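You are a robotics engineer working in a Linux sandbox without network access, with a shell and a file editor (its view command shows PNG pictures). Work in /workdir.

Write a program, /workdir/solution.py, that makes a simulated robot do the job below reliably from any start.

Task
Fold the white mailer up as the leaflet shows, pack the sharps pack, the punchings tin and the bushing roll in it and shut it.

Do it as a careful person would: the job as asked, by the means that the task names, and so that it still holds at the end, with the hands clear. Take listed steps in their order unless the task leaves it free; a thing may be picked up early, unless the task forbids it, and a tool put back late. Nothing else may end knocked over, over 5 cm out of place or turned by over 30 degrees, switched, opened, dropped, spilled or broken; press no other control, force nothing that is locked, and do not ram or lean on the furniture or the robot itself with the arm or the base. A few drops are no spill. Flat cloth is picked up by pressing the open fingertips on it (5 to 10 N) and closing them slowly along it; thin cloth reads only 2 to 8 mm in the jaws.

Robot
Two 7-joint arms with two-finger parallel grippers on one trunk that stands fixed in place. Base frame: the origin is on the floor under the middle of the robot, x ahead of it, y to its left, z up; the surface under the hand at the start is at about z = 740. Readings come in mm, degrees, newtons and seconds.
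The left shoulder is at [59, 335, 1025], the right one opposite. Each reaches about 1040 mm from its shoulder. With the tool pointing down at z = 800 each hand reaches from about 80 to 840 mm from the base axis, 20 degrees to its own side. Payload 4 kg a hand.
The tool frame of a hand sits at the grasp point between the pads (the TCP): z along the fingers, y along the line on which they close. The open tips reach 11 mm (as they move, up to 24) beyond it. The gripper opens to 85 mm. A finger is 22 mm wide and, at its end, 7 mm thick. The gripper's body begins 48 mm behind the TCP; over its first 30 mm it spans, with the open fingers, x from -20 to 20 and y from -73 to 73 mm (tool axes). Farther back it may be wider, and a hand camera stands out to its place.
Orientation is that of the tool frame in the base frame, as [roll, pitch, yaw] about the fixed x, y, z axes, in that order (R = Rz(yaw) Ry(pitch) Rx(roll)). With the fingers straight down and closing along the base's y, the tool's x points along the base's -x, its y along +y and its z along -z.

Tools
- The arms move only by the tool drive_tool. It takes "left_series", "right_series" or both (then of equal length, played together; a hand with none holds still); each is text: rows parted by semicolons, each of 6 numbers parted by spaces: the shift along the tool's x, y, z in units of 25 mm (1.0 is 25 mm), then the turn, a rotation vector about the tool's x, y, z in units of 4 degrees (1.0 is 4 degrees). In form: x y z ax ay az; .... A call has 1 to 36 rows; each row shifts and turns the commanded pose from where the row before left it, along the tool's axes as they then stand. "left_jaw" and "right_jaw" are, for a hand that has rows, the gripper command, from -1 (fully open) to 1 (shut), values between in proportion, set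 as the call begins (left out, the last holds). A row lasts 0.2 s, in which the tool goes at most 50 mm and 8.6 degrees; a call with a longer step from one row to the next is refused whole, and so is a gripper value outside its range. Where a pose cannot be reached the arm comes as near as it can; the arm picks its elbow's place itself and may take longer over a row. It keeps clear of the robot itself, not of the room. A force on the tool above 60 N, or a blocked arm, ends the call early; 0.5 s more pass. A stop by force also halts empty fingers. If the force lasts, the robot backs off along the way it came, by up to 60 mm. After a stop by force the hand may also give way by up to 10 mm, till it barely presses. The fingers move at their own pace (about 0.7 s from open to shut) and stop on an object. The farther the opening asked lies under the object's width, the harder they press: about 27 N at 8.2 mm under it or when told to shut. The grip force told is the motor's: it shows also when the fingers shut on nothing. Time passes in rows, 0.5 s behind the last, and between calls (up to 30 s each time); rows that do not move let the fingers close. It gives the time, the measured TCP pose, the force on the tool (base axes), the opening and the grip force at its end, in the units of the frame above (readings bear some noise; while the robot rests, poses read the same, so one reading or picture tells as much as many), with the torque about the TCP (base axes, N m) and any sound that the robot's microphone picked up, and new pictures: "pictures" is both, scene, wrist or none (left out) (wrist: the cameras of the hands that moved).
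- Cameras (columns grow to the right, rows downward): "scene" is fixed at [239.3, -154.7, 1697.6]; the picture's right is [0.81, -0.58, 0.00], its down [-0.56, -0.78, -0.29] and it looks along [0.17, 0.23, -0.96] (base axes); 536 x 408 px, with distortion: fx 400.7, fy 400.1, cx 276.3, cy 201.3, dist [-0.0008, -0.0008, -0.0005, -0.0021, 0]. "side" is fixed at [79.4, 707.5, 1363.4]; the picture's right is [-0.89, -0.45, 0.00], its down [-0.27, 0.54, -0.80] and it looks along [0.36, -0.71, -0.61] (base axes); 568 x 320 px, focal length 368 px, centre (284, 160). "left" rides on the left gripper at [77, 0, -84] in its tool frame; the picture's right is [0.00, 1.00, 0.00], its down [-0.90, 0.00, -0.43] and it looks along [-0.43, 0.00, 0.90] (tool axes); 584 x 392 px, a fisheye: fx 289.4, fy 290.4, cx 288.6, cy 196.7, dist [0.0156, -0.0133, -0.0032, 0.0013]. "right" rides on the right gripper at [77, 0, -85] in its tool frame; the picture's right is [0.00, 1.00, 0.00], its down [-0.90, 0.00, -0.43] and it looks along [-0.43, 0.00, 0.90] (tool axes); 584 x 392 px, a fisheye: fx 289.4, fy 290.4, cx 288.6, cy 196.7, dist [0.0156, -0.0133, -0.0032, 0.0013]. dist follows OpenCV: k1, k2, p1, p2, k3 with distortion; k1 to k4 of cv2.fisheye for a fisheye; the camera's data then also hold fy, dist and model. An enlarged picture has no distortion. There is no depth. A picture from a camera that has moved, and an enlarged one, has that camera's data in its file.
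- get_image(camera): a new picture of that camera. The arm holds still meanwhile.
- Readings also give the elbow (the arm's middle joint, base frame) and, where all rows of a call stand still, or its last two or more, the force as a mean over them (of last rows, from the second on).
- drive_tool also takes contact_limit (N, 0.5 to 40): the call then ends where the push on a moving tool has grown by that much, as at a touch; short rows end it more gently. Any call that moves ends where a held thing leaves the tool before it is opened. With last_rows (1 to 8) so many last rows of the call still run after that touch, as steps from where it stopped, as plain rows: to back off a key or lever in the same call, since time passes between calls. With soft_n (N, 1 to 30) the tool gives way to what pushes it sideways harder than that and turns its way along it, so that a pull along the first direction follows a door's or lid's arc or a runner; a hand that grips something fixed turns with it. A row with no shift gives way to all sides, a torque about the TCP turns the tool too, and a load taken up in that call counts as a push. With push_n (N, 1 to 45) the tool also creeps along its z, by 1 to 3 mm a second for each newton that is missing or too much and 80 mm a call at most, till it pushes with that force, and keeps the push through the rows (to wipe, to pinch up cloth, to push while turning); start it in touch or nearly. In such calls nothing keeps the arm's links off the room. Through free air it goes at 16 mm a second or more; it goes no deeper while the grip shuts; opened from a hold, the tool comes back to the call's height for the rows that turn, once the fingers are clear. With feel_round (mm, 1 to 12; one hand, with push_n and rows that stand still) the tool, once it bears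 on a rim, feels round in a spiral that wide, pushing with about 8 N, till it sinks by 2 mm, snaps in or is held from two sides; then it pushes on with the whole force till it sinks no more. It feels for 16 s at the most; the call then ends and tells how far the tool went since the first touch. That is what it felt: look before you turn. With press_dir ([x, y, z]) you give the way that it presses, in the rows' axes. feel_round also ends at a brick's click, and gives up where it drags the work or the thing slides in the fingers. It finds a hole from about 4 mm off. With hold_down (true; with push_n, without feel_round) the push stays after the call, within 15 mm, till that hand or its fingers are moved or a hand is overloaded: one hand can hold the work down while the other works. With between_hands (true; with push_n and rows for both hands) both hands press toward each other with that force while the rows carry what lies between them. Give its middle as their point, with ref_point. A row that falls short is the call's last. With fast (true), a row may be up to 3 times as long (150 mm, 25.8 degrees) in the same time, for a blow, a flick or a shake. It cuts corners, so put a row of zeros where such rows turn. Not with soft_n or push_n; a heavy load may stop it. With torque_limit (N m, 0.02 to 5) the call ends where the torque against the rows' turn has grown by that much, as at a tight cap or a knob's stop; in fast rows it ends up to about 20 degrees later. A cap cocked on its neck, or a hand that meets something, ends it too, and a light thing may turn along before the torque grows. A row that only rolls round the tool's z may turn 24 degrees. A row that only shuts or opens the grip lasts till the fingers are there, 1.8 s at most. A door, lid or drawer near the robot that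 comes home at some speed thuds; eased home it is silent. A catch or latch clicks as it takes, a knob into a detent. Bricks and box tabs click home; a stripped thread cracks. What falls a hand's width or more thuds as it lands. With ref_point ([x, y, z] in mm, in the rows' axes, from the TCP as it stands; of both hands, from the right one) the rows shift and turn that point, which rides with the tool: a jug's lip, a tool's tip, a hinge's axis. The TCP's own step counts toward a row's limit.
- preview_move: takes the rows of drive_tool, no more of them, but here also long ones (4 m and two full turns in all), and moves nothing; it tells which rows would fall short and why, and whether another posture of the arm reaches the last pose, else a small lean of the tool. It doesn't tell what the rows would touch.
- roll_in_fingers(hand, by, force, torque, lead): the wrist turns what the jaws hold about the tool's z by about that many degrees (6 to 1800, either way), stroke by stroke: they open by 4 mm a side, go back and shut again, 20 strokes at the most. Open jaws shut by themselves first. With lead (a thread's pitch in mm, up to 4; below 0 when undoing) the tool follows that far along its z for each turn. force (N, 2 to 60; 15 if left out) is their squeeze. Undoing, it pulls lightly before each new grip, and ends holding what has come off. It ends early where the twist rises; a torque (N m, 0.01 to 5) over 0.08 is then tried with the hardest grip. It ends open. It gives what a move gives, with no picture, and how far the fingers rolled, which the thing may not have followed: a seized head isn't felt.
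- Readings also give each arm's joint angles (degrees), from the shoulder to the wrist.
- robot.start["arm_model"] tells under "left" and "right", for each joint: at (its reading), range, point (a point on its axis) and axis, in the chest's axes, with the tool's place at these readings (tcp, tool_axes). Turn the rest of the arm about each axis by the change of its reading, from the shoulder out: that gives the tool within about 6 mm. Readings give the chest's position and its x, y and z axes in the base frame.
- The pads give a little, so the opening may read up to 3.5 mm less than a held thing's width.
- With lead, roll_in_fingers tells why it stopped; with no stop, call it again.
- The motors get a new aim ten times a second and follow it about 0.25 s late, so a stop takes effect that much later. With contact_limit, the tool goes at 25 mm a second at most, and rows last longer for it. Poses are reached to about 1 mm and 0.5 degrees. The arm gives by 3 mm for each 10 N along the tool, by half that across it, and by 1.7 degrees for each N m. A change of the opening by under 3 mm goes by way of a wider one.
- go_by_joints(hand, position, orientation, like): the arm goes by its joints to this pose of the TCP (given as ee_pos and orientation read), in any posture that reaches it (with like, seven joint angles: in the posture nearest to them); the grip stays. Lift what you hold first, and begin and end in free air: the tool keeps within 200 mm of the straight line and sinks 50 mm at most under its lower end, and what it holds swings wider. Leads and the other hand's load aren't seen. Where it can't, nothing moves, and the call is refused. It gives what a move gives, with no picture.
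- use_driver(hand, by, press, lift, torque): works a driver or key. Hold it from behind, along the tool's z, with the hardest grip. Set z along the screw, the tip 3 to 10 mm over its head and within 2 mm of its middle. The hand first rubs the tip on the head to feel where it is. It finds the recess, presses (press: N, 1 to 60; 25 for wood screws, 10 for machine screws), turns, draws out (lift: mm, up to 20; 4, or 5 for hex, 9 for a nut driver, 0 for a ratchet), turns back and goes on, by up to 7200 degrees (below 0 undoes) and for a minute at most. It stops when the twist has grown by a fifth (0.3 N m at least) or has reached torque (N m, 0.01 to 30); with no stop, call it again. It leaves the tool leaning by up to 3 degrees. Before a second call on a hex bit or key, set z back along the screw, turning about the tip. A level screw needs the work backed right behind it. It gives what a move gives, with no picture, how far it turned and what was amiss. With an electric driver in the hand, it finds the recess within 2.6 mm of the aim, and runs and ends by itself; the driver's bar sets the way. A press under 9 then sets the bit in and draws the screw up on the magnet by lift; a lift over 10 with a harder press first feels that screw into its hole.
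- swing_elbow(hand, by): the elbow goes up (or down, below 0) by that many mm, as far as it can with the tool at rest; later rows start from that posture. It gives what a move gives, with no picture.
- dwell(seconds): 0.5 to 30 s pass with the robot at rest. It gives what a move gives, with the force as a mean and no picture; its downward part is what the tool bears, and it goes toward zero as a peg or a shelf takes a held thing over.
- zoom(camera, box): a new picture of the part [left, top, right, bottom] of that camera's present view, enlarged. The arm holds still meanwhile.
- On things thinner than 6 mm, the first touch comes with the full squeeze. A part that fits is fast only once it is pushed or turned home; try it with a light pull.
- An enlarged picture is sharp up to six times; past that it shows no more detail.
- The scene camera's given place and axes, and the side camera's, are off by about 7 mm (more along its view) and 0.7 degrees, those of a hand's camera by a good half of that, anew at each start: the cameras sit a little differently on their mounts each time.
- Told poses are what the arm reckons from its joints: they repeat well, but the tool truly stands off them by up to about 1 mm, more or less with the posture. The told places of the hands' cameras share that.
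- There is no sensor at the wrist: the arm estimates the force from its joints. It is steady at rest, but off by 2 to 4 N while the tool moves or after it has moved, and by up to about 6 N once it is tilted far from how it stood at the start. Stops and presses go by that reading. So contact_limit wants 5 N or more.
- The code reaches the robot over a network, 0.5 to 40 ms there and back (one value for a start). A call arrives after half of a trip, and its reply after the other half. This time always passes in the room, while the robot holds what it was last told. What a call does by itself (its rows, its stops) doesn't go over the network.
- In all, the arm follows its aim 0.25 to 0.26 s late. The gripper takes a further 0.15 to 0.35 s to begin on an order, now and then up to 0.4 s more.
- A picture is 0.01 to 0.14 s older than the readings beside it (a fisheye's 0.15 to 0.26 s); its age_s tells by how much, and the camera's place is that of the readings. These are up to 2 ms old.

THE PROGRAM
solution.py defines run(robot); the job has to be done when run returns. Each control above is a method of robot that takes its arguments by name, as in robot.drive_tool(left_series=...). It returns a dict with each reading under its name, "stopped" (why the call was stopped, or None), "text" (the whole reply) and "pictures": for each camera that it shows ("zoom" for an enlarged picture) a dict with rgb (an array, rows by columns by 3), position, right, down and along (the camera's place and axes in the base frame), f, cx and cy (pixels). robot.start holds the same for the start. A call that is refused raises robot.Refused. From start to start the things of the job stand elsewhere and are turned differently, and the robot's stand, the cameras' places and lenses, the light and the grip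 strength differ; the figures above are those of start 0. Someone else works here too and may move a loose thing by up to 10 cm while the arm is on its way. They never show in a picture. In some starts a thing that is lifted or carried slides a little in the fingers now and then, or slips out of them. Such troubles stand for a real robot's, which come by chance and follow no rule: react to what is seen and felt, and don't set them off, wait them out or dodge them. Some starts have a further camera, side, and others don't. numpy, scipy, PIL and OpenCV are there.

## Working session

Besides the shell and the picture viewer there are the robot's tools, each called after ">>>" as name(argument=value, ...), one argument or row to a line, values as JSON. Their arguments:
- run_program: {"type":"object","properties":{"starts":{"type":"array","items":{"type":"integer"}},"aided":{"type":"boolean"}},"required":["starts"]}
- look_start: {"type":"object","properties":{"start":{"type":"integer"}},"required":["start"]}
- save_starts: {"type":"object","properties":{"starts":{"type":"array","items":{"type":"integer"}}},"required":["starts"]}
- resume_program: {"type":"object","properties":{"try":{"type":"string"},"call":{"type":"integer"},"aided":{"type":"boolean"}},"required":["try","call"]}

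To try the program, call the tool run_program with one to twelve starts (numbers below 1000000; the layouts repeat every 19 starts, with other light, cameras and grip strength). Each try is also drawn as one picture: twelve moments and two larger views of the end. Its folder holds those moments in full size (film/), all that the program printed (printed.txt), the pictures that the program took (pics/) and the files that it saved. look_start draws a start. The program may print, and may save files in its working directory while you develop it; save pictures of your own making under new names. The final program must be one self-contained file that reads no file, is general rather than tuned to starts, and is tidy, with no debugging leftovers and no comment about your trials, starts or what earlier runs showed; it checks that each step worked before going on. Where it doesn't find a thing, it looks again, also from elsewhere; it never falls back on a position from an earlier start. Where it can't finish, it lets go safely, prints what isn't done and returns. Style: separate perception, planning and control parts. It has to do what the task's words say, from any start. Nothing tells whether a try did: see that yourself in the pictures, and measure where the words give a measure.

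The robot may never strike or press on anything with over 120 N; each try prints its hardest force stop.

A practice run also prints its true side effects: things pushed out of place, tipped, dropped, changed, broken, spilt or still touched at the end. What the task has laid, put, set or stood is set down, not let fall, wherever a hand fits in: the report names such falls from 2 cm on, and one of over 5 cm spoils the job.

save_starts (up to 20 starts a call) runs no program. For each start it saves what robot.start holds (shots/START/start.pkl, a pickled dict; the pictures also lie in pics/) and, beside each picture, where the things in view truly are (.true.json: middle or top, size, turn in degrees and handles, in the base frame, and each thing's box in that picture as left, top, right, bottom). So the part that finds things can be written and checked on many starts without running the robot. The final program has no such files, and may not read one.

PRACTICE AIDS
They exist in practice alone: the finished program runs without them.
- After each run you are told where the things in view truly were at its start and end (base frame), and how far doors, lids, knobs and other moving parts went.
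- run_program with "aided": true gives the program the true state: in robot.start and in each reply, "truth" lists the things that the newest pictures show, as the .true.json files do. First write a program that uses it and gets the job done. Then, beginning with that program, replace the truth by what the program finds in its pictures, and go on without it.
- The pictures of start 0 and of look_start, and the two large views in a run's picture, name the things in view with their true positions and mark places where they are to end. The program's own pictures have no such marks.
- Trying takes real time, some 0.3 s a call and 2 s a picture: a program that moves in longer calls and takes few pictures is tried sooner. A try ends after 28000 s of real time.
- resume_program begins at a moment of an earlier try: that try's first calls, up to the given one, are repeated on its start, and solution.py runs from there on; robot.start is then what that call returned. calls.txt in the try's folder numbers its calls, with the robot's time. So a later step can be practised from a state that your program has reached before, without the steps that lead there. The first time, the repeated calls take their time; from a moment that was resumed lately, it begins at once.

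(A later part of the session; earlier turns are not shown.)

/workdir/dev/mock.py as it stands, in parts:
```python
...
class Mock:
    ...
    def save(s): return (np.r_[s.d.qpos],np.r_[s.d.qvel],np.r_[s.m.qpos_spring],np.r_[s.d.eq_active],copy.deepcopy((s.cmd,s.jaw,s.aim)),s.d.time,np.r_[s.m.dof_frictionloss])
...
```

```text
truly, at the end (base frame, mm): white mailer middle [403.0, 142.0, 741.0], turned -90.0 degrees; sharps pack middle [432.0, 140.0, 751.0], turned -90.0 degrees; white mailer inside top [407.0, 142.0, 743.0], turned -90.0 degrees; punchings tin middle [389.0, 189.0, 752.0], turned -63.0 degrees; bushing roll middle [385.0, 119.0, 751.0], turned -111.0 degrees; white mailer right wall top middle [404.0, 52.0, 799.0], turned to 93.6 degrees (shut 90.0, open 0.0); white mailer left wall top middle [402.0, 232.0, 800.0], turned to 90.2 degrees (shut 90.0, open 0.0); white mailer right front ear middle [371.0, 52.0, 769.0], turned to 89.5 degrees (shut 90.0, open 0.0); white mailer right outer wall middle [404.0, 49.0, 771.0], turned to 89.5 degrees (shut 90.0, open 0.0); white mailer right inner wall middle [404.0, 56.0, 771.0], turned to 85.7 degrees (shut 90.0, open 0.0); white mailer left outer wall middle [402.0, 236.0, 771.0], turned to 89.5 degrees (shut 90.0, open 0.0); white mailer right lid wing middle [404.0, 63.0, 777.0], turned to 96.5 degrees (shut 90.0, open 0.0); white mailer left front ear middle [369.0, 232.0, 769.0], turned to 89.5 degrees (shut 90.0, open 0.0); white mailer left inner wall middle [402.0, 229.0, 771.0], turned to 89.1 degrees (shut 90.0, open 0.0); white mailer left lid wing middle [403.0, 223.0, 777.0], turned to 93.8 degrees (shut 90.0, open 0.0); white mailer right back ear middle [436.0, 52.0, 769.0], turned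 to 89.5 degrees (shut 90.0, open 0.0)
truly, parts that move: white mailer left lid wing turns from 90 (shut) to 0 (open) degrees: 0 at the start, -0.2 to 161.4 on the way, 93.8 at the end; white mailer left back ear turns from 90 (shut) to 0 (open) degrees: 0 at the start, -38 to 156.4 on the way, 89.5 at the end; white mailer lid turns from 90 (shut) to 0 (open) degrees: -0 at the start, -65.1 to 91.1 on the way, 91.1 at the end; white mailer back wall turns from 90 (shut) to 0 (open) degrees: -0 at the start, -0 to 158.1 on the way, 90.2 at the end; white mailer right inner wall turns from 90 (shut) to 0 (open) degrees: 0 at the start, 0 to 99 on the way, 85.7 at the end; white mailer left outer wall turns from 90 (shut) to 0 (open) degrees: -0 at the start, -0 to 90.5 on the way, 89.5 at the end; white mailer left wall top turns from 90 (shut) to 0 (open) degrees: 0 at the start, -1.5 to 99.5 on the way, 90.2 at the end; white mailer left inner wall turns from 90 (shut) to 0 (open) degrees: 0 at the start, 0 to 109.9 on the way, 89.1 at the end
The mailer is folded, packed and shut.

start 389: the program ran to its end; ended at 856 s after 582 calls; force stops 0; side effects: none; picture: runs/063_start389/film.png
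truly, at the start (base frame, mm): white mailer middle [474.0, 165.0, 741.0], turned 17.0 degrees; sharps pack middle [455.0, -66.0, 748.0], turned 65.0 degrees; white mailer inside top [473.0, 168.0, 743.0], turned 17.0 degrees; punchings tin middle [327.0, -44.0, 749.0], turned -98.0 degrees; bushing roll middle [355.0, -129.0, 748.0], turned 38.0 degrees; white mailer back wall middle [448.0, 249.0, 741.0], turned to -0.0 degrees (shut 90.0, open 0.0); care kit case middle [467.0, -295.0, 754.0], turned -90.0 degrees; white mailer lid middle [423.0, 331.0, 741.0], turned to -0.0 degrees (shut 90.0, open 0.0); white mailer right back ear middle [560.0, 282.0, 741.0], turned to 0.0 degrees (shut 90.0, open 0.0); white mailer right lid wing middle [521.0, 363.0, 741.0], turned to 0.0 degrees (shut 90.0, open 0.0); white mailer front wall middle [500.0, 81.0, 741.0], turned to 0.0 degrees (shut 90.0, open 0.0); white mailer right outer wall middle [591.0, 201.0, 741.0], turned to -0.0 degrees (shut 90.0, open 0.0); white mailer left back ear middle [338.0, 213.0, 741.0], turned to 0.0 degrees (shut 90.0, open 0.0); white mailer left lid wing middle [324.0, 302.0, 741.0], turned to 0.0 degrees (shut 90.0, open 0.0); white mailer tuck flap middle [399.0, 410.0, 741.0], turned to -0.0 degrees (shut 90.0, open 0.0); white mailer left front ear middle [389.0, 48.0, 741.0], turned to -0.0 degrees (shut 90.0, open 0.0)
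truly, at the end (base frame, mm): white mailer middle [414.0, 173.0, 741.0], turned -89.0 degrees; sharps pack middle [445.0, 173.0, 751.0], turned 92.0 degrees; white mailer inside top [418.0, 174.0, 743.0], turned -89.0 degrees; punchings tin middle [398.0, 219.0, 752.0], turned -112.0 degrees; bushing roll middle [398.0, 149.0, 751.0], turned 40.0 degrees; white mailer right wall top middle [416.0, 83.0, 800.0], turned to 90.2 degrees (shut 90.0, open 0.0); white mailer left wall top middle [412.0, 264.0, 799.0], turned to 92.6 degrees (shut 90.0, open 0.0); white mailer right front ear middle [382.0, 83.0, 770.0], turned to 89.5 degrees (shut 90.0, open 0.0); white mailer right outer wall middle [416.0, 80.0, 771.0], turned to 89.5 degrees (shut 90.0, open 0.0); white mailer left outer wall middle [412.0, 267.0, 771.0], turned to 89.5 degrees (shut 90.0, open 0.0); white mailer left front ear middle [378.0, 263.0, 770.0], turned to 89.7 degrees (shut 90.0, open 0.0); white mailer right inner wall middle [416.0, 87.0, 771.0], turned to 89.1 degrees (shut 90.0, open 0.0); white mailer right lid wing middle [415.0, 93.0, 777.0], turned to 93.5 degrees (shut 90.0, open 0.0); white mailer left inner wall middle [412.0, 260.0, 771.0], turned to 86.7 degrees (shut 90.0, open 0.0); white mailer left lid wing middle [411.0, 254.0, 777.0], turned to 94.4 degrees (shut 90.0, open 0.0); white mailer right back ear middle [448.0, 84.0, 769.0], turned to 89.5 degrees (shut 90.0, open 0.0)
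truly, parts that move: white mailer back wall turns from 90 (shut) to 0 (open) degrees: -0 at the start, -0 to 158.7 on the way, 91.3 at the end; white mailer lid turns from 90 (shut) to 0 (open) degrees: -0 at the start, -66.1 to 89.8 on the way, 89.8 at the end; white mailer right back ear turns from 90 (shut) to 0 (open) degrees: 0 at the start, -71.1 to 157.6 on the way, 89.5 at the end; white mailer right lid wing turns from 90 (shut) to 0 (open) degrees: 0 at the start, -0.9 to 160.6 on the way, 93.5 at the end; white mailer front wall turns from 90 (shut) to 0 (open) degrees: 0 at the start, 0 to 149.3 on the way, 88 at the end; white mailer right outer wall turns from 90 (shut) to 0 (open) degrees: -0 at the start, -0 to 90.5 on the way, 89.5 at the end; white mailer left back ear turns from 90 (shut) to 0 (open) degrees: 0 at the start, -71.1 to 156.9 on the way, 89.5 at the end; white mailer left lid wing turns from 90 (shut) to 0 (open) degrees: 0 at the start, -0.2 to 161.9 on the way, 94.4 at the end
The mailer is folded, packed and shut.

start 392: the program ran to its end; ended at 797 s after 545 calls; force stops 0; side effects: none; picture: runs/063_start392/film.png
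truly, at the start (base frame, mm): white mailer middle [359.0, 120.0, 741.0], turned -109.0 degrees; sharps pack middle [478.0, -191.0, 748.0], turned -65.0 degrees; white mailer inside top [363.0, 119.0, 743.0], turned -109.0 degrees; punchings tin middle [273.0, -175.0, 749.0], turned -165.0 degrees; bushing roll middle [564.0, -161.0, 748.0], turned -14.0 degrees; white mailer left back ear middle [478.0, 202.0, 741.0], turned to 0.0 degrees (shut 90.0, open 0.0); white mailer left lid wing middle [559.0, 161.0, 741.0], turned to 0.0 degrees (shut 90.0, open 0.0); white mailer left outer wall middle [398.0, 236.0, 741.0], turned to -0.0 degrees (shut 90.0, open 0.0); white mailer back wall middle [443.0, 92.0, 741.0], turned to -0.0 degrees (shut 90.0, open 0.0); white mailer left wall top middle [409.0, 267.0, 741.0], turned to 0.0 degrees (shut 90.0, open 0.0); white mailer lid middle [524.0, 64.0, 741.0], turned to -0.0 degrees (shut 90.0, open 0.0); white mailer left inner wall middle [419.0, 297.0, 741.0], turned to 0.0 degrees (shut 90.0, open 0.0); white mailer tuck flap middle [603.0, 37.0, 741.0], turned to -0.0 degrees (shut 90.0, open 0.0); leaflet middle [777.0, 83.0, 873.0], turned -88.0 degrees; white mailer right lid wing middle [492.0, -34.0, 741.0], turned to 0.0 degrees (shut 90.0, open 0.0); white mailer left front ear middle [314.0, 258.0, 741.0], turned to -0.0 degrees (shut 90.0, open 0.0)
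truly, at the end (base frame, mm): white mailer middle [381.0, 103.0, 741.0], turned -91.0 degrees; sharps pack middle [413.0, 103.0, 751.0], turned -90.0 degrees; white mailer inside top [385.0, 103.0, 743.0], turned -91.0 degrees; punchings tin middle [366.0, 151.0, 752.0], turned -170.0 degrees; bushing roll middle [364.0, 81.0, 751.0], turned 1.0 degrees; white mailer right wall top middle [380.0, 13.0, 800.0], turned to 90.4 degrees (shut 90.0, open 0.0); white mailer left wall top middle [382.0, 193.0, 799.0], turned to 90.8 degrees (shut 90.0, open 0.0); white mailer right outer wall middle [380.0, 10.0, 771.0], turned to 89.5 degrees (shut 90.0, open 0.0); white mailer right front ear middle [346.0, 13.0, 770.0], turned to 89.5 degrees (shut 90.0, open 0.0); white mailer left front ear middle [348.0, 194.0, 770.0], turned to 89.5 degrees (shut 90.0, open 0.0); white mailer left outer wall middle [382.0, 197.0, 771.0], turned to 89.5 degrees (shut 90.0, open 0.0); white mailer right inner wall middle [380.0, 17.0, 771.0], turned to 88.9 degrees (shut 90.0, open 0.0); white mailer right lid wing middle [381.0, 23.0, 776.0], turned to 95.3 degrees (shut 90.0, open 0.0); white mailer left inner wall middle [382.0, 190.0, 771.0], turned to 88.5 degrees (shut 90.0, open 0.0); white mailer left lid wing middle [382.0, 184.0, 776.0], turned to 93.7 degrees (shut 90.0, open 0.0); white mailer right back ear middle [413.0, 13.0, 769.0], turned to 89.5 degrees (shut 90.0, open 0.0)
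truly, parts that move: white mailer left back ear turns from 90 (shut) to 0 (open) degrees: 0 at the start, -38.8 to 156.8 on the way, 89.5 at the end; white mailer left lid wing turns from 90 (shut) to 0 (open) degrees: 0 at the start, -0.2 to 162.8 on the way, 93.7 at the end; white mailer left outer wall turns from 90 (shut) to 0 (open) degrees: -0 at the start, -0 to 90.5 on the way, 89.5 at the end; white mailer back wall turns from 90 (shut) to 0 (open) degrees: -0 at the start, -0 to 158.5 on the way, 90.4 at the end; white mailer left wall top turns from 90 (shut) to 0 (open) degrees: 0 at the start, -1.2 to 99.6 on the way, 90.8 at the end; white mailer lid turns from 90 (shut) to 0 (open) degrees: -0 at the start, -65.7 to 91.5 on the way, 91.5 at the end; white mailer left inner wall turns from 90 (shut) to 0 (open) degrees: 0 at the start, 0 to 109.8 on the way, 88.5 at the end; white mailer tuck flap turns from 90 (shut) to 0 (open) degrees: -0 at the start, -0 to 104.7 on the way, 87.9 at the end
The mailer is folded, packed and shut.

start 393: the program ran to its end; ended at 832 s after 567 calls; force stops 0; side effects: none; picture: runs/063_start393/film.png
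truly, at the start (base frame, mm): white mailer middle [357.0, 107.0, 741.0], turned -68.0 degrees; sharps pack middle [684.0, -154.0, 748.0], turned 5.0 degrees; white mailer inside top [361.0, 109.0, 743.0], turned -68.0 degrees; punchings tin middle [594.0, 7.0, 749.0], turned 41.0 degrees; bushing roll middle [368.0, -157.0, 748.0], turned -112.0 degrees; white mailer left lid wing middle [482.0, 268.0, 741.0], turned to 0.0 degrees (shut 90.0, open 0.0); white mailer lid middle [519.0, 172.0, 741.0], turned to -0.0 degrees (shut 90.0, open 0.0); white mailer left back ear middle [395.0, 247.0, 741.0], turned to 0.0 degrees (shut 90.0, open 0.0); white mailer back wall middle [439.0, 140.0, 741.0], turned to -0.0 degrees (shut 90.0, open 0.0); white mailer tuck flap middle [596.0, 203.0, 741.0], turned to -0.0 degrees (shut 90.0, open 0.0); care kit case middle [467.0, -345.0, 754.0], turned -90.0 degrees; white mailer right inner wall middle [427.0, -66.0, 741.0], turned to 0.0 degrees (shut 90.0, open 0.0); white mailer right wall top middle [415.0, -37.0, 741.0], turned to 0.0 degrees (shut 90.0, open 0.0); white mailer right lid wing middle [559.0, 76.0, 741.0], turned to 0.0 degrees (shut 90.0, open 0.0); white mailer left outer wall middle [312.0, 221.0, 741.0], turned to -0.0 degrees (shut 90.0, open 0.0); white mailer left wall top middle [300.0, 251.0, 741.0], turned to 0.0 degrees (shut 90.0, open 0.0)
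truly, at the end (base frame, mm): white mailer middle [400.0, 98.0, 741.0], turned -87.0 degrees; sharps pack middle [430.0, 99.0, 751.0], turned 93.0 degrees; white mailer inside top [404.0, 99.0, 743.0], turned -87.0 degrees; punchings tin middle [381.0, 144.0, 752.0], turned 48.0 degrees; bushing roll middle [384.0, 74.0, 751.0], turned -99.0 degrees; white mailer right wall top middle [404.0, 8.0, 800.0], turned to 87.9 degrees (shut 90.0, open 0.0); white mailer left wall top middle [395.0, 189.0, 799.0], turned to 91.6 degrees (shut 90.0, open 0.0); white mailer right front ear middle [370.0, 7.0, 771.0], turned to 89.5 degrees (shut 90.0, open 0.0); white mailer right outer wall middle [404.0, 5.0, 771.0], turned to 89.5 degrees (shut 90.0, open 0.0); white mailer right inner wall middle [404.0, 12.0, 771.0], turned to 91.4 degrees (shut 90.0, open 0.0); white mailer right lid wing middle [406.0, 19.0, 777.0], turned to 95.1 degrees (shut 90.0, open 0.0); white mailer left outer wall middle [395.0, 192.0, 771.0], turned to 89.5 degrees (shut 90.0, open 0.0); white mailer left front ear middle [361.0, 187.0, 771.0], turned to 89.5 degrees (shut 90.0, open 0.0); white mailer left inner wall middle [395.0, 185.0, 771.0], turned to 87.7 degrees (shut 90.0, open 0.0); white mailer left lid wing middle [398.0, 179.0, 777.0], turned to 93.6 degrees (shut 90.0, open 0.0); white mailer right back ear middle [438.0, 10.0, 770.0], turned to 89.5 degrees (shut 90.0, open 0.0)
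truly, parts that move: white mailer left lid wing turns from 90 (shut) to 0 (open) degrees: 0 at the start, 0 to 160.8 on the way, 93.6 at the end; white mailer lid turns from 90 (shut) to 0 (open) degrees: -0 at the start, -59.9 to 92.9 on the way, 92.9 at the end; white mailer left back ear turns from 90 (shut) to 0 (open) degrees: 0 at the start, -28.9 to 156.9 on the way, 89.5 at the end; white mailer back wall turns from 90 (shut) to 0 (open) degrees: -0 at the start, -0 to 154 on the way, 88.5 at the end; white mailer tuck flap turns from 90 (shut) to 0 (open) degrees: -0 at the start, -0.2 to 99.7 on the way, 86.2 at the end; white mailer right inner wall turns from 90 (shut) to 0 (open) degrees: 0 at the start, 0 to 109.3 on the way, 91.4 at the end; white mailer right wall top turns from 90 (shut) to 0 (open) degrees: 0 at the start, -1.3 to 98.6 on the way, 87.9 at the end; white mailer right lid wing turns from 90 (shut) to 0 (open) degrees: 0 at the start, -0.2 to 163.3 on the way, 95.1 at the end
The mailer is folded, packed and shut.

start 394: the program ran to its end; ended at 824 s after 564 calls; force stops 0; side effects: none; picture: runs/063_start394/film.png
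truly, at the start (base frame, mm): white mailer middle [378.0, 169.0, 741.0], turned -83.0 degrees; sharps pack middle [436.0, -118.0, 748.0], turned -11.0 degrees; white mailer inside top [382.0, 169.0, 743.0], turned -83.0 degrees; punchings tin middle [542.0, -180.0, 749.0], turned -112.0 degrees; bushing roll middle [306.0, -160.0, 748.0], turned 62.0 degrees; white mailer back wall middle [465.0, 180.0, 741.0], turned to -0.0 degrees (shut 90.0, open 0.0); white mailer right inner wall middle [401.0, -16.0, 741.0], turned to 0.0 degrees (shut 90.0, open 0.0); white mailer right wall top middle [397.0, 15.0, 741.0], turned to 0.0 degrees (shut 90.0, open 0.0); white mailer right back ear middle [478.0, 65.0, 741.0], turned to 0.0 degrees (shut 90.0, open 0.0); white mailer lid middle [551.0, 191.0, 741.0], turned to -0.0 degrees (shut 90.0, open 0.0); white mailer right outer wall middle [393.0, 47.0, 741.0], turned to -0.0 degrees (shut 90.0, open 0.0); white mailer left back ear middle [449.0, 295.0, 741.0], turned to 0.0 degrees (shut 90.0, open 0.0); white mailer front wall middle [291.0, 158.0, 741.0], turned to 0.0 degrees (shut 90.0, open 0.0); white mailer left outer wall middle [362.0, 290.0, 741.0], turned to -0.0 degrees (shut 90.0, open 0.0); white mailer right lid wing middle [565.0, 88.0, 741.0], turned to 0.0 degrees (shut 90.0, open 0.0); white mailer left lid wing middle [539.0, 293.0, 741.0], turned to 0.0 degrees (shut 90.0, open 0.0)
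truly, at the end (base frame, mm): white mailer middle [380.0, 155.0, 741.0], turned -88.0 degrees; sharps pack middle [412.0, 155.0, 751.0], turned -88.0 degrees; white mailer inside top [384.0, 155.0, 743.0], turned -88.0 degrees; punchings tin middle [362.0, 202.0, 752.0], turned -98.0 degrees; bushing roll middle [363.0, 132.0, 751.0], turned 64.0 degrees; white mailer right wall top middle [383.0, 65.0, 799.0], turned to 92.6 degrees (shut 90.0, open 0.0); white mailer left wall top middle [377.0, 245.0, 799.0], turned to 93.3 degrees (shut 90.0, open 0.0); white mailer right front ear middle [350.0, 64.0, 770.0], turned to 89.5 degrees (shut 90.0, open 0.0); white mailer right outer wall middle [383.0, 61.0, 771.0], turned to 89.5 degrees (shut 90.0, open 0.0); white mailer left outer wall middle [377.0, 248.0, 771.0], turned to 89.5 degrees (shut 90.0, open 0.0); white mailer left front ear middle [343.0, 244.0, 770.0], turned to 89.5 degrees (shut 90.0, open 0.0); white mailer right inner wall middle [383.0, 68.0, 771.0], turned to 86.7 degrees (shut 90.0, open 0.0); white mailer right lid wing middle [384.0, 74.0, 777.0], turned to 94.1 degrees (shut 90.0, open 0.0); white mailer left inner wall middle [377.0, 241.0, 771.0], turned to 86.0 degrees (shut 90.0, open 0.0); white mailer left lid wing middle [379.0, 235.0, 777.0], turned to 94.1 degrees (shut 90.0, open 0.0); white mailer left back ear middle [410.0, 246.0, 770.0], turned to 89.5 degrees (shut 90.0, open 0.0)
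truly, parts that move: white mailer back wall turns from 90 (shut) to 0 (open) degrees: -0 at the start, -0 to 158.3 on the way, 89.2 at the end; white mailer right inner wall turns from 90 (shut) to 0 (open) degrees: 0 at the start, 0 to 110.2 on the way, 86.7 at the end; white mailer right wall top turns from 90 (shut) to 0 (open) degrees: 0 at the start, -1 to 99.6 on the way, 92.6 at the end; white mailer right back ear turns from 90 (shut) to 0 (open) degrees: 0 at the start, -69.6 to 155.9 on the way, 89.5 at the end; white mailer lid turns from 90 (shut) to 0 (open) degrees: -0 at the start, -65.4 to 91.7 on the way, 91.7 at the end; white mailer right outer wall turns from 90 (shut) to 0 (open) degrees: -0 at the start, -0 to 90.5 on the way, 89.5 at the end; white mailer left back ear turns from 90 (shut) to 0 (open) degrees: 0 at the start, -38.2 to 155.1 on the way, 89.5 at the end; white mailer front wall turns from 90 (shut) to 0 (open) degrees: 0 at the start, 0 to 151 on the way, 89.1 at the end
The mailer is folded, packed and shut.

start 395: the program ran to its end; ended at 822 s after 550 calls; force stops 0; side effects: none; picture: runs/063_start395/film.png
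truly, at the start (base frame, mm): white mailer middle [485.0, 4.0, 741.0], turned -27.0 degrees; sharps pack middle [689.0, -243.0, 748.0], turned -179.0 degrees; white mailer inside top [487.0, 7.0, 743.0], turned -27.0 degrees; punchings tin middle [387.0, -170.0, 749.0], turned 72.0 degrees; bushing roll middle [341.0, -241.0, 748.0], turned 88.0 degrees; care kit case middle [467.0, -395.0, 754.0], turned -90.0 degrees; small cleaner bottle middle [537.0, -600.0, 786.0], turned -90.0 degrees; white mailer left back ear middle [421.0, 134.0, 741.0], turned to 0.0 degrees (shut 90.0, open 0.0); white mailer back wall middle [525.0, 82.0, 741.0], turned to -0.0 degrees (shut 90.0, open 0.0); white mailer left outer wall middle [376.0, 60.0, 741.0], turned to -0.0 degrees (shut 90.0, open 0.0); white mailer left wall top middle [347.0, 75.0, 741.0], turned to 0.0 degrees (shut 90.0, open 0.0); white mailer left lid wing middle [473.0, 207.0, 741.0], turned to 0.0 degrees (shut 90.0, open 0.0); white mailer left inner wall middle [319.0, 90.0, 741.0], turned to 0.0 degrees (shut 90.0, open 0.0); white mailer lid middle [565.0, 159.0, 741.0], turned to -0.0 degrees (shut 90.0, open 0.0); white mailer left front ear middle [342.0, -20.0, 741.0], turned to -0.0 degrees (shut 90.0, open 0.0); humidity gauge middle [397.0, -600.0, 755.0], turned -90.0 degrees
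truly, at the end (base frame, mm): white mailer middle [406.0, 106.0, 741.0], turned -89.0 degrees; sharps pack middle [436.0, 105.0, 751.0], turned -88.0 degrees; white mailer inside top [410.0, 106.0, 743.0], turned -89.0 degrees; punchings tin middle [389.0, 155.0, 752.0], turned 81.0 degrees; bushing roll middle [389.0, 84.0, 751.0], turned 135.0 degrees; white mailer right wall top middle [407.0, 16.0, 800.0], turned to 87.3 degrees (shut 90.0, open 0.0); white mailer left wall top middle [404.0, 196.0, 799.0], turned to 93.4 degrees (shut 90.0, open 0.0); white mailer right front ear middle [373.0, 15.0, 771.0], turned to 89.5 degrees (shut 90.0, open 0.0); white mailer right outer wall middle [408.0, 12.0, 771.0], turned to 89.5 degrees (shut 90.0, open 0.0); white mailer left outer wall middle [404.0, 200.0, 771.0], turned to 89.5 degrees (shut 90.0, open 0.0); white mailer left front ear middle [370.0, 196.0, 771.0], turned to 89.5 degrees (shut 90.0, open 0.0); white mailer right inner wall middle [407.0, 20.0, 771.0], turned to 92.0 degrees (shut 90.0, open 0.0); white mailer right lid wing middle [410.0, 25.0, 777.0], turned to 93.5 degrees (shut 90.0, open 0.0); white mailer left inner wall middle [405.0, 192.0, 771.0], turned to 85.9 degrees (shut 90.0, open 0.0); white mailer left lid wing middle [407.0, 187.0, 777.0], turned to 93.6 degrees (shut 90.0, open 0.0); white mailer right back ear middle [441.0, 16.0, 770.0], turned to 89.5 degrees (shut 90.0, open 0.0)
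truly, parts that move: white mailer left back ear turns from 90 (shut) to 0 (open) degrees: 0 at the start, -29.9 to 156.2 on the way, 89.5 at the end; white mailer back wall turns from 90 (shut) to 0 (open) degrees: -0 at the start, -0 to 154.4 on the way, 88.1 at the end; white mailer left outer wall turns from 90 (shut) to 0 (open) degrees: -0 at the start, -0 to 90.4 on the way, 89.5 at the end; white mailer left wall top turns from 90 (shut) to 0 (open) degrees: 0 at the start, -1 to 99.6 on the way, 93.4 at the end; white mailer left lid wing turns from 90 (shut) to 0 (open) degrees: 0 at the start, 0 to 160.9 on the way, 93.6 at the end; white mailer left inner wall turns from 90 (shut) to 0 (open) degrees: 0 at the start, 0 to 109.8 on the way, 85.9 at the end; white mailer lid turns from 90 (shut) to 0 (open) degrees: -0 at the start, -60.1 to 93.1 on the way, 93.1 at the end; white mailer left front ear turns from 90 (shut) to 0 (open) degrees: -0 at the start, -31.4 to 156.1 on the way, 89.5 at the end
The mailer is folded, packed and shut.

start 398: the program ran to its end; ended at 815 s after 563 calls; force stops 0; side effects: none; picture: runs/063_start398/film.png
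truly, at the start (base frame, mm): white mailer middle [344.0, 129.0, 741.0], turned -82.0 degrees; sharps pack middle [633.0, -184.0, 748.0], turned -159.0 degrees; white mailer inside top [348.0, 129.0, 743.0], turned -82.0 degrees; punchings tin middle [358.0, -193.0, 749.0], turned 99.0 degrees; bushing roll middle [458.0, -164.0, 748.0], turned -117.0 degrees; white mailer lid middle [517.0, 152.0, 741.0], turned to -0.0 degrees (shut 90.0, open 0.0); white mailer tuck flap middle [599.0, 163.0, 741.0], turned to -0.0 degrees (shut 90.0, open 0.0); white mailer back wall middle [431.0, 140.0, 741.0], turned to -0.0 degrees (shut 90.0, open 0.0); white mailer right lid wing middle [532.0, 50.0, 741.0], turned to 0.0 degrees (shut 90.0, open 0.0); white mailer left lid wing middle [504.0, 254.0, 741.0], turned to 0.0 degrees (shut 90.0, open 0.0); white mailer right back ear middle [445.0, 25.0, 741.0], turned to 0.0 degrees (shut 90.0, open 0.0); white mailer left back ear middle [414.0, 255.0, 741.0], turned to 0.0 degrees (shut 90.0, open 0.0); leaflet middle [777.0, 136.0, 873.0], turned -92.0 degrees; care kit case middle [417.0, -345.0, 754.0], turned -90.0 degrees; white mailer right outer wall middle [360.0, 7.0, 741.0], turned to -0.0 degrees (shut 90.0, open 0.0); white mailer left outer wall middle [328.0, 250.0, 741.0], turned to -0.0 degrees (shut 90.0, open 0.0)
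truly, at the end (base frame, mm): white mailer middle [378.0, 113.0, 741.0], turned -88.0 degrees; sharps pack middle [410.0, 112.0, 751.0], turned -87.0 degrees; white mailer inside top [382.0, 113.0, 743.0], turned -88.0 degrees; punchings tin middle [360.0, 158.0, 752.0], turned 152.0 degrees; bushing roll middle [363.0, 88.0, 751.0], turned -103.0 degrees; white mailer right wall top middle [381.0, 23.0, 799.0], turned to 92.1 degrees (shut 90.0, open 0.0); white mailer left wall top middle [375.0, 203.0, 799.0], turned to 93.5 degrees (shut 90.0, open 0.0); white mailer right front ear middle [347.0, 22.0, 770.0], turned to 89.5 degrees (shut 90.0, open 0.0); white mailer right outer wall middle [382.0, 20.0, 771.0], turned to 89.5 degrees (shut 90.0, open 0.0); white mailer left outer wall middle [374.0, 207.0, 771.0], turned to 89.5 degrees (shut 90.0, open 0.0); white mailer left front ear middle [341.0, 202.0, 770.0], turned to 89.5 degrees (shut 90.0, open 0.0); white mailer right inner wall middle [381.0, 27.0, 771.0], turned to 87.2 degrees (shut 90.0, open 0.0); white mailer left inner wall middle [375.0, 200.0, 771.0], turned to 85.8 degrees (shut 90.0, open 0.0); white mailer right lid wing middle [382.0, 33.0, 776.0], turned to 93.7 degrees (shut 90.0, open 0.0); white mailer left lid wing middle [376.0, 194.0, 776.0], turned to 94.3 degrees (shut 90.0, open 0.0); white mailer left back ear middle [408.0, 204.0, 769.0], turned to 89.5 degrees (shut 90.0, open 0.0)
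truly, parts that move: white mailer lid turns from 90 (shut) to 0 (open) degrees: -0 at the start, -63.1 to 92.2 on the way, 92.2 at the end; white mailer tuck flap turns from 90 (shut) to 0 (open) degrees: -0 at the start, -0.3 to 102.1 on the way, 87.1 at the end; white mailer back wall turns from 90 (shut) to 0 (open) degrees: -0 at the start, -0 to 156.4 on the way, 89.6 at the end; white mailer right lid wing turns from 90 (shut) to 0 (open) degrees: 0 at the start, 0 to 161 on the way, 93.7 at the end; white mailer left lid wing turns from 90 (shut) to 0 (open) degrees: 0 at the start, 0 to 162.4 on the way, 94.3 at the end; white mailer right back ear turns from 90 (shut) to 0 (open) degrees: 0 at the start, -63.5 to 156.4 on the way, 89.5 at the end; white mailer left back ear turns from 90 (shut) to 0 (open) degrees: 0 at the start, -34.1 to 155.7 on the way, 89.5 at the end; white mailer right outer wall turns from 90 (shut) to 0 (open) degrees: -0 at the start, -0 to 90.5 on the way, 89.5 at the end
The mailer is folded, packed and shut.
```

```bash
cd /workdir; cmp solution.py runs/063_start384/solution.py && echo same; python - <<'EOF'
import glob
from PIL import Image, ImageDraw
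ds=sorted(glob.glob('runs/063_*')); im=Image.new('RGB',(6*270,4*230))
for k,d in enumerate(ds):
    for j,c in enumerate(('left','right')):
        f=max(glob.glob(f'{d}/pics/*_{c}.png'),key=lambda f:int(f.split('/')[-1].split('_')[0]))
        x=Image.open(f).crop((130,0,365,200) if c=='left' else (215,0,450,200)).resize((270,230),Image.LANCZOS); ImageDraw.Draw(x).text((4,215),d[-3:]+' '+c,fill='blue')
        im.paste(x,(270*(2*(k%3)+j),230*(k//3)))
im.save('/tmp/ends063.png')
EOF
```

```text
same
```

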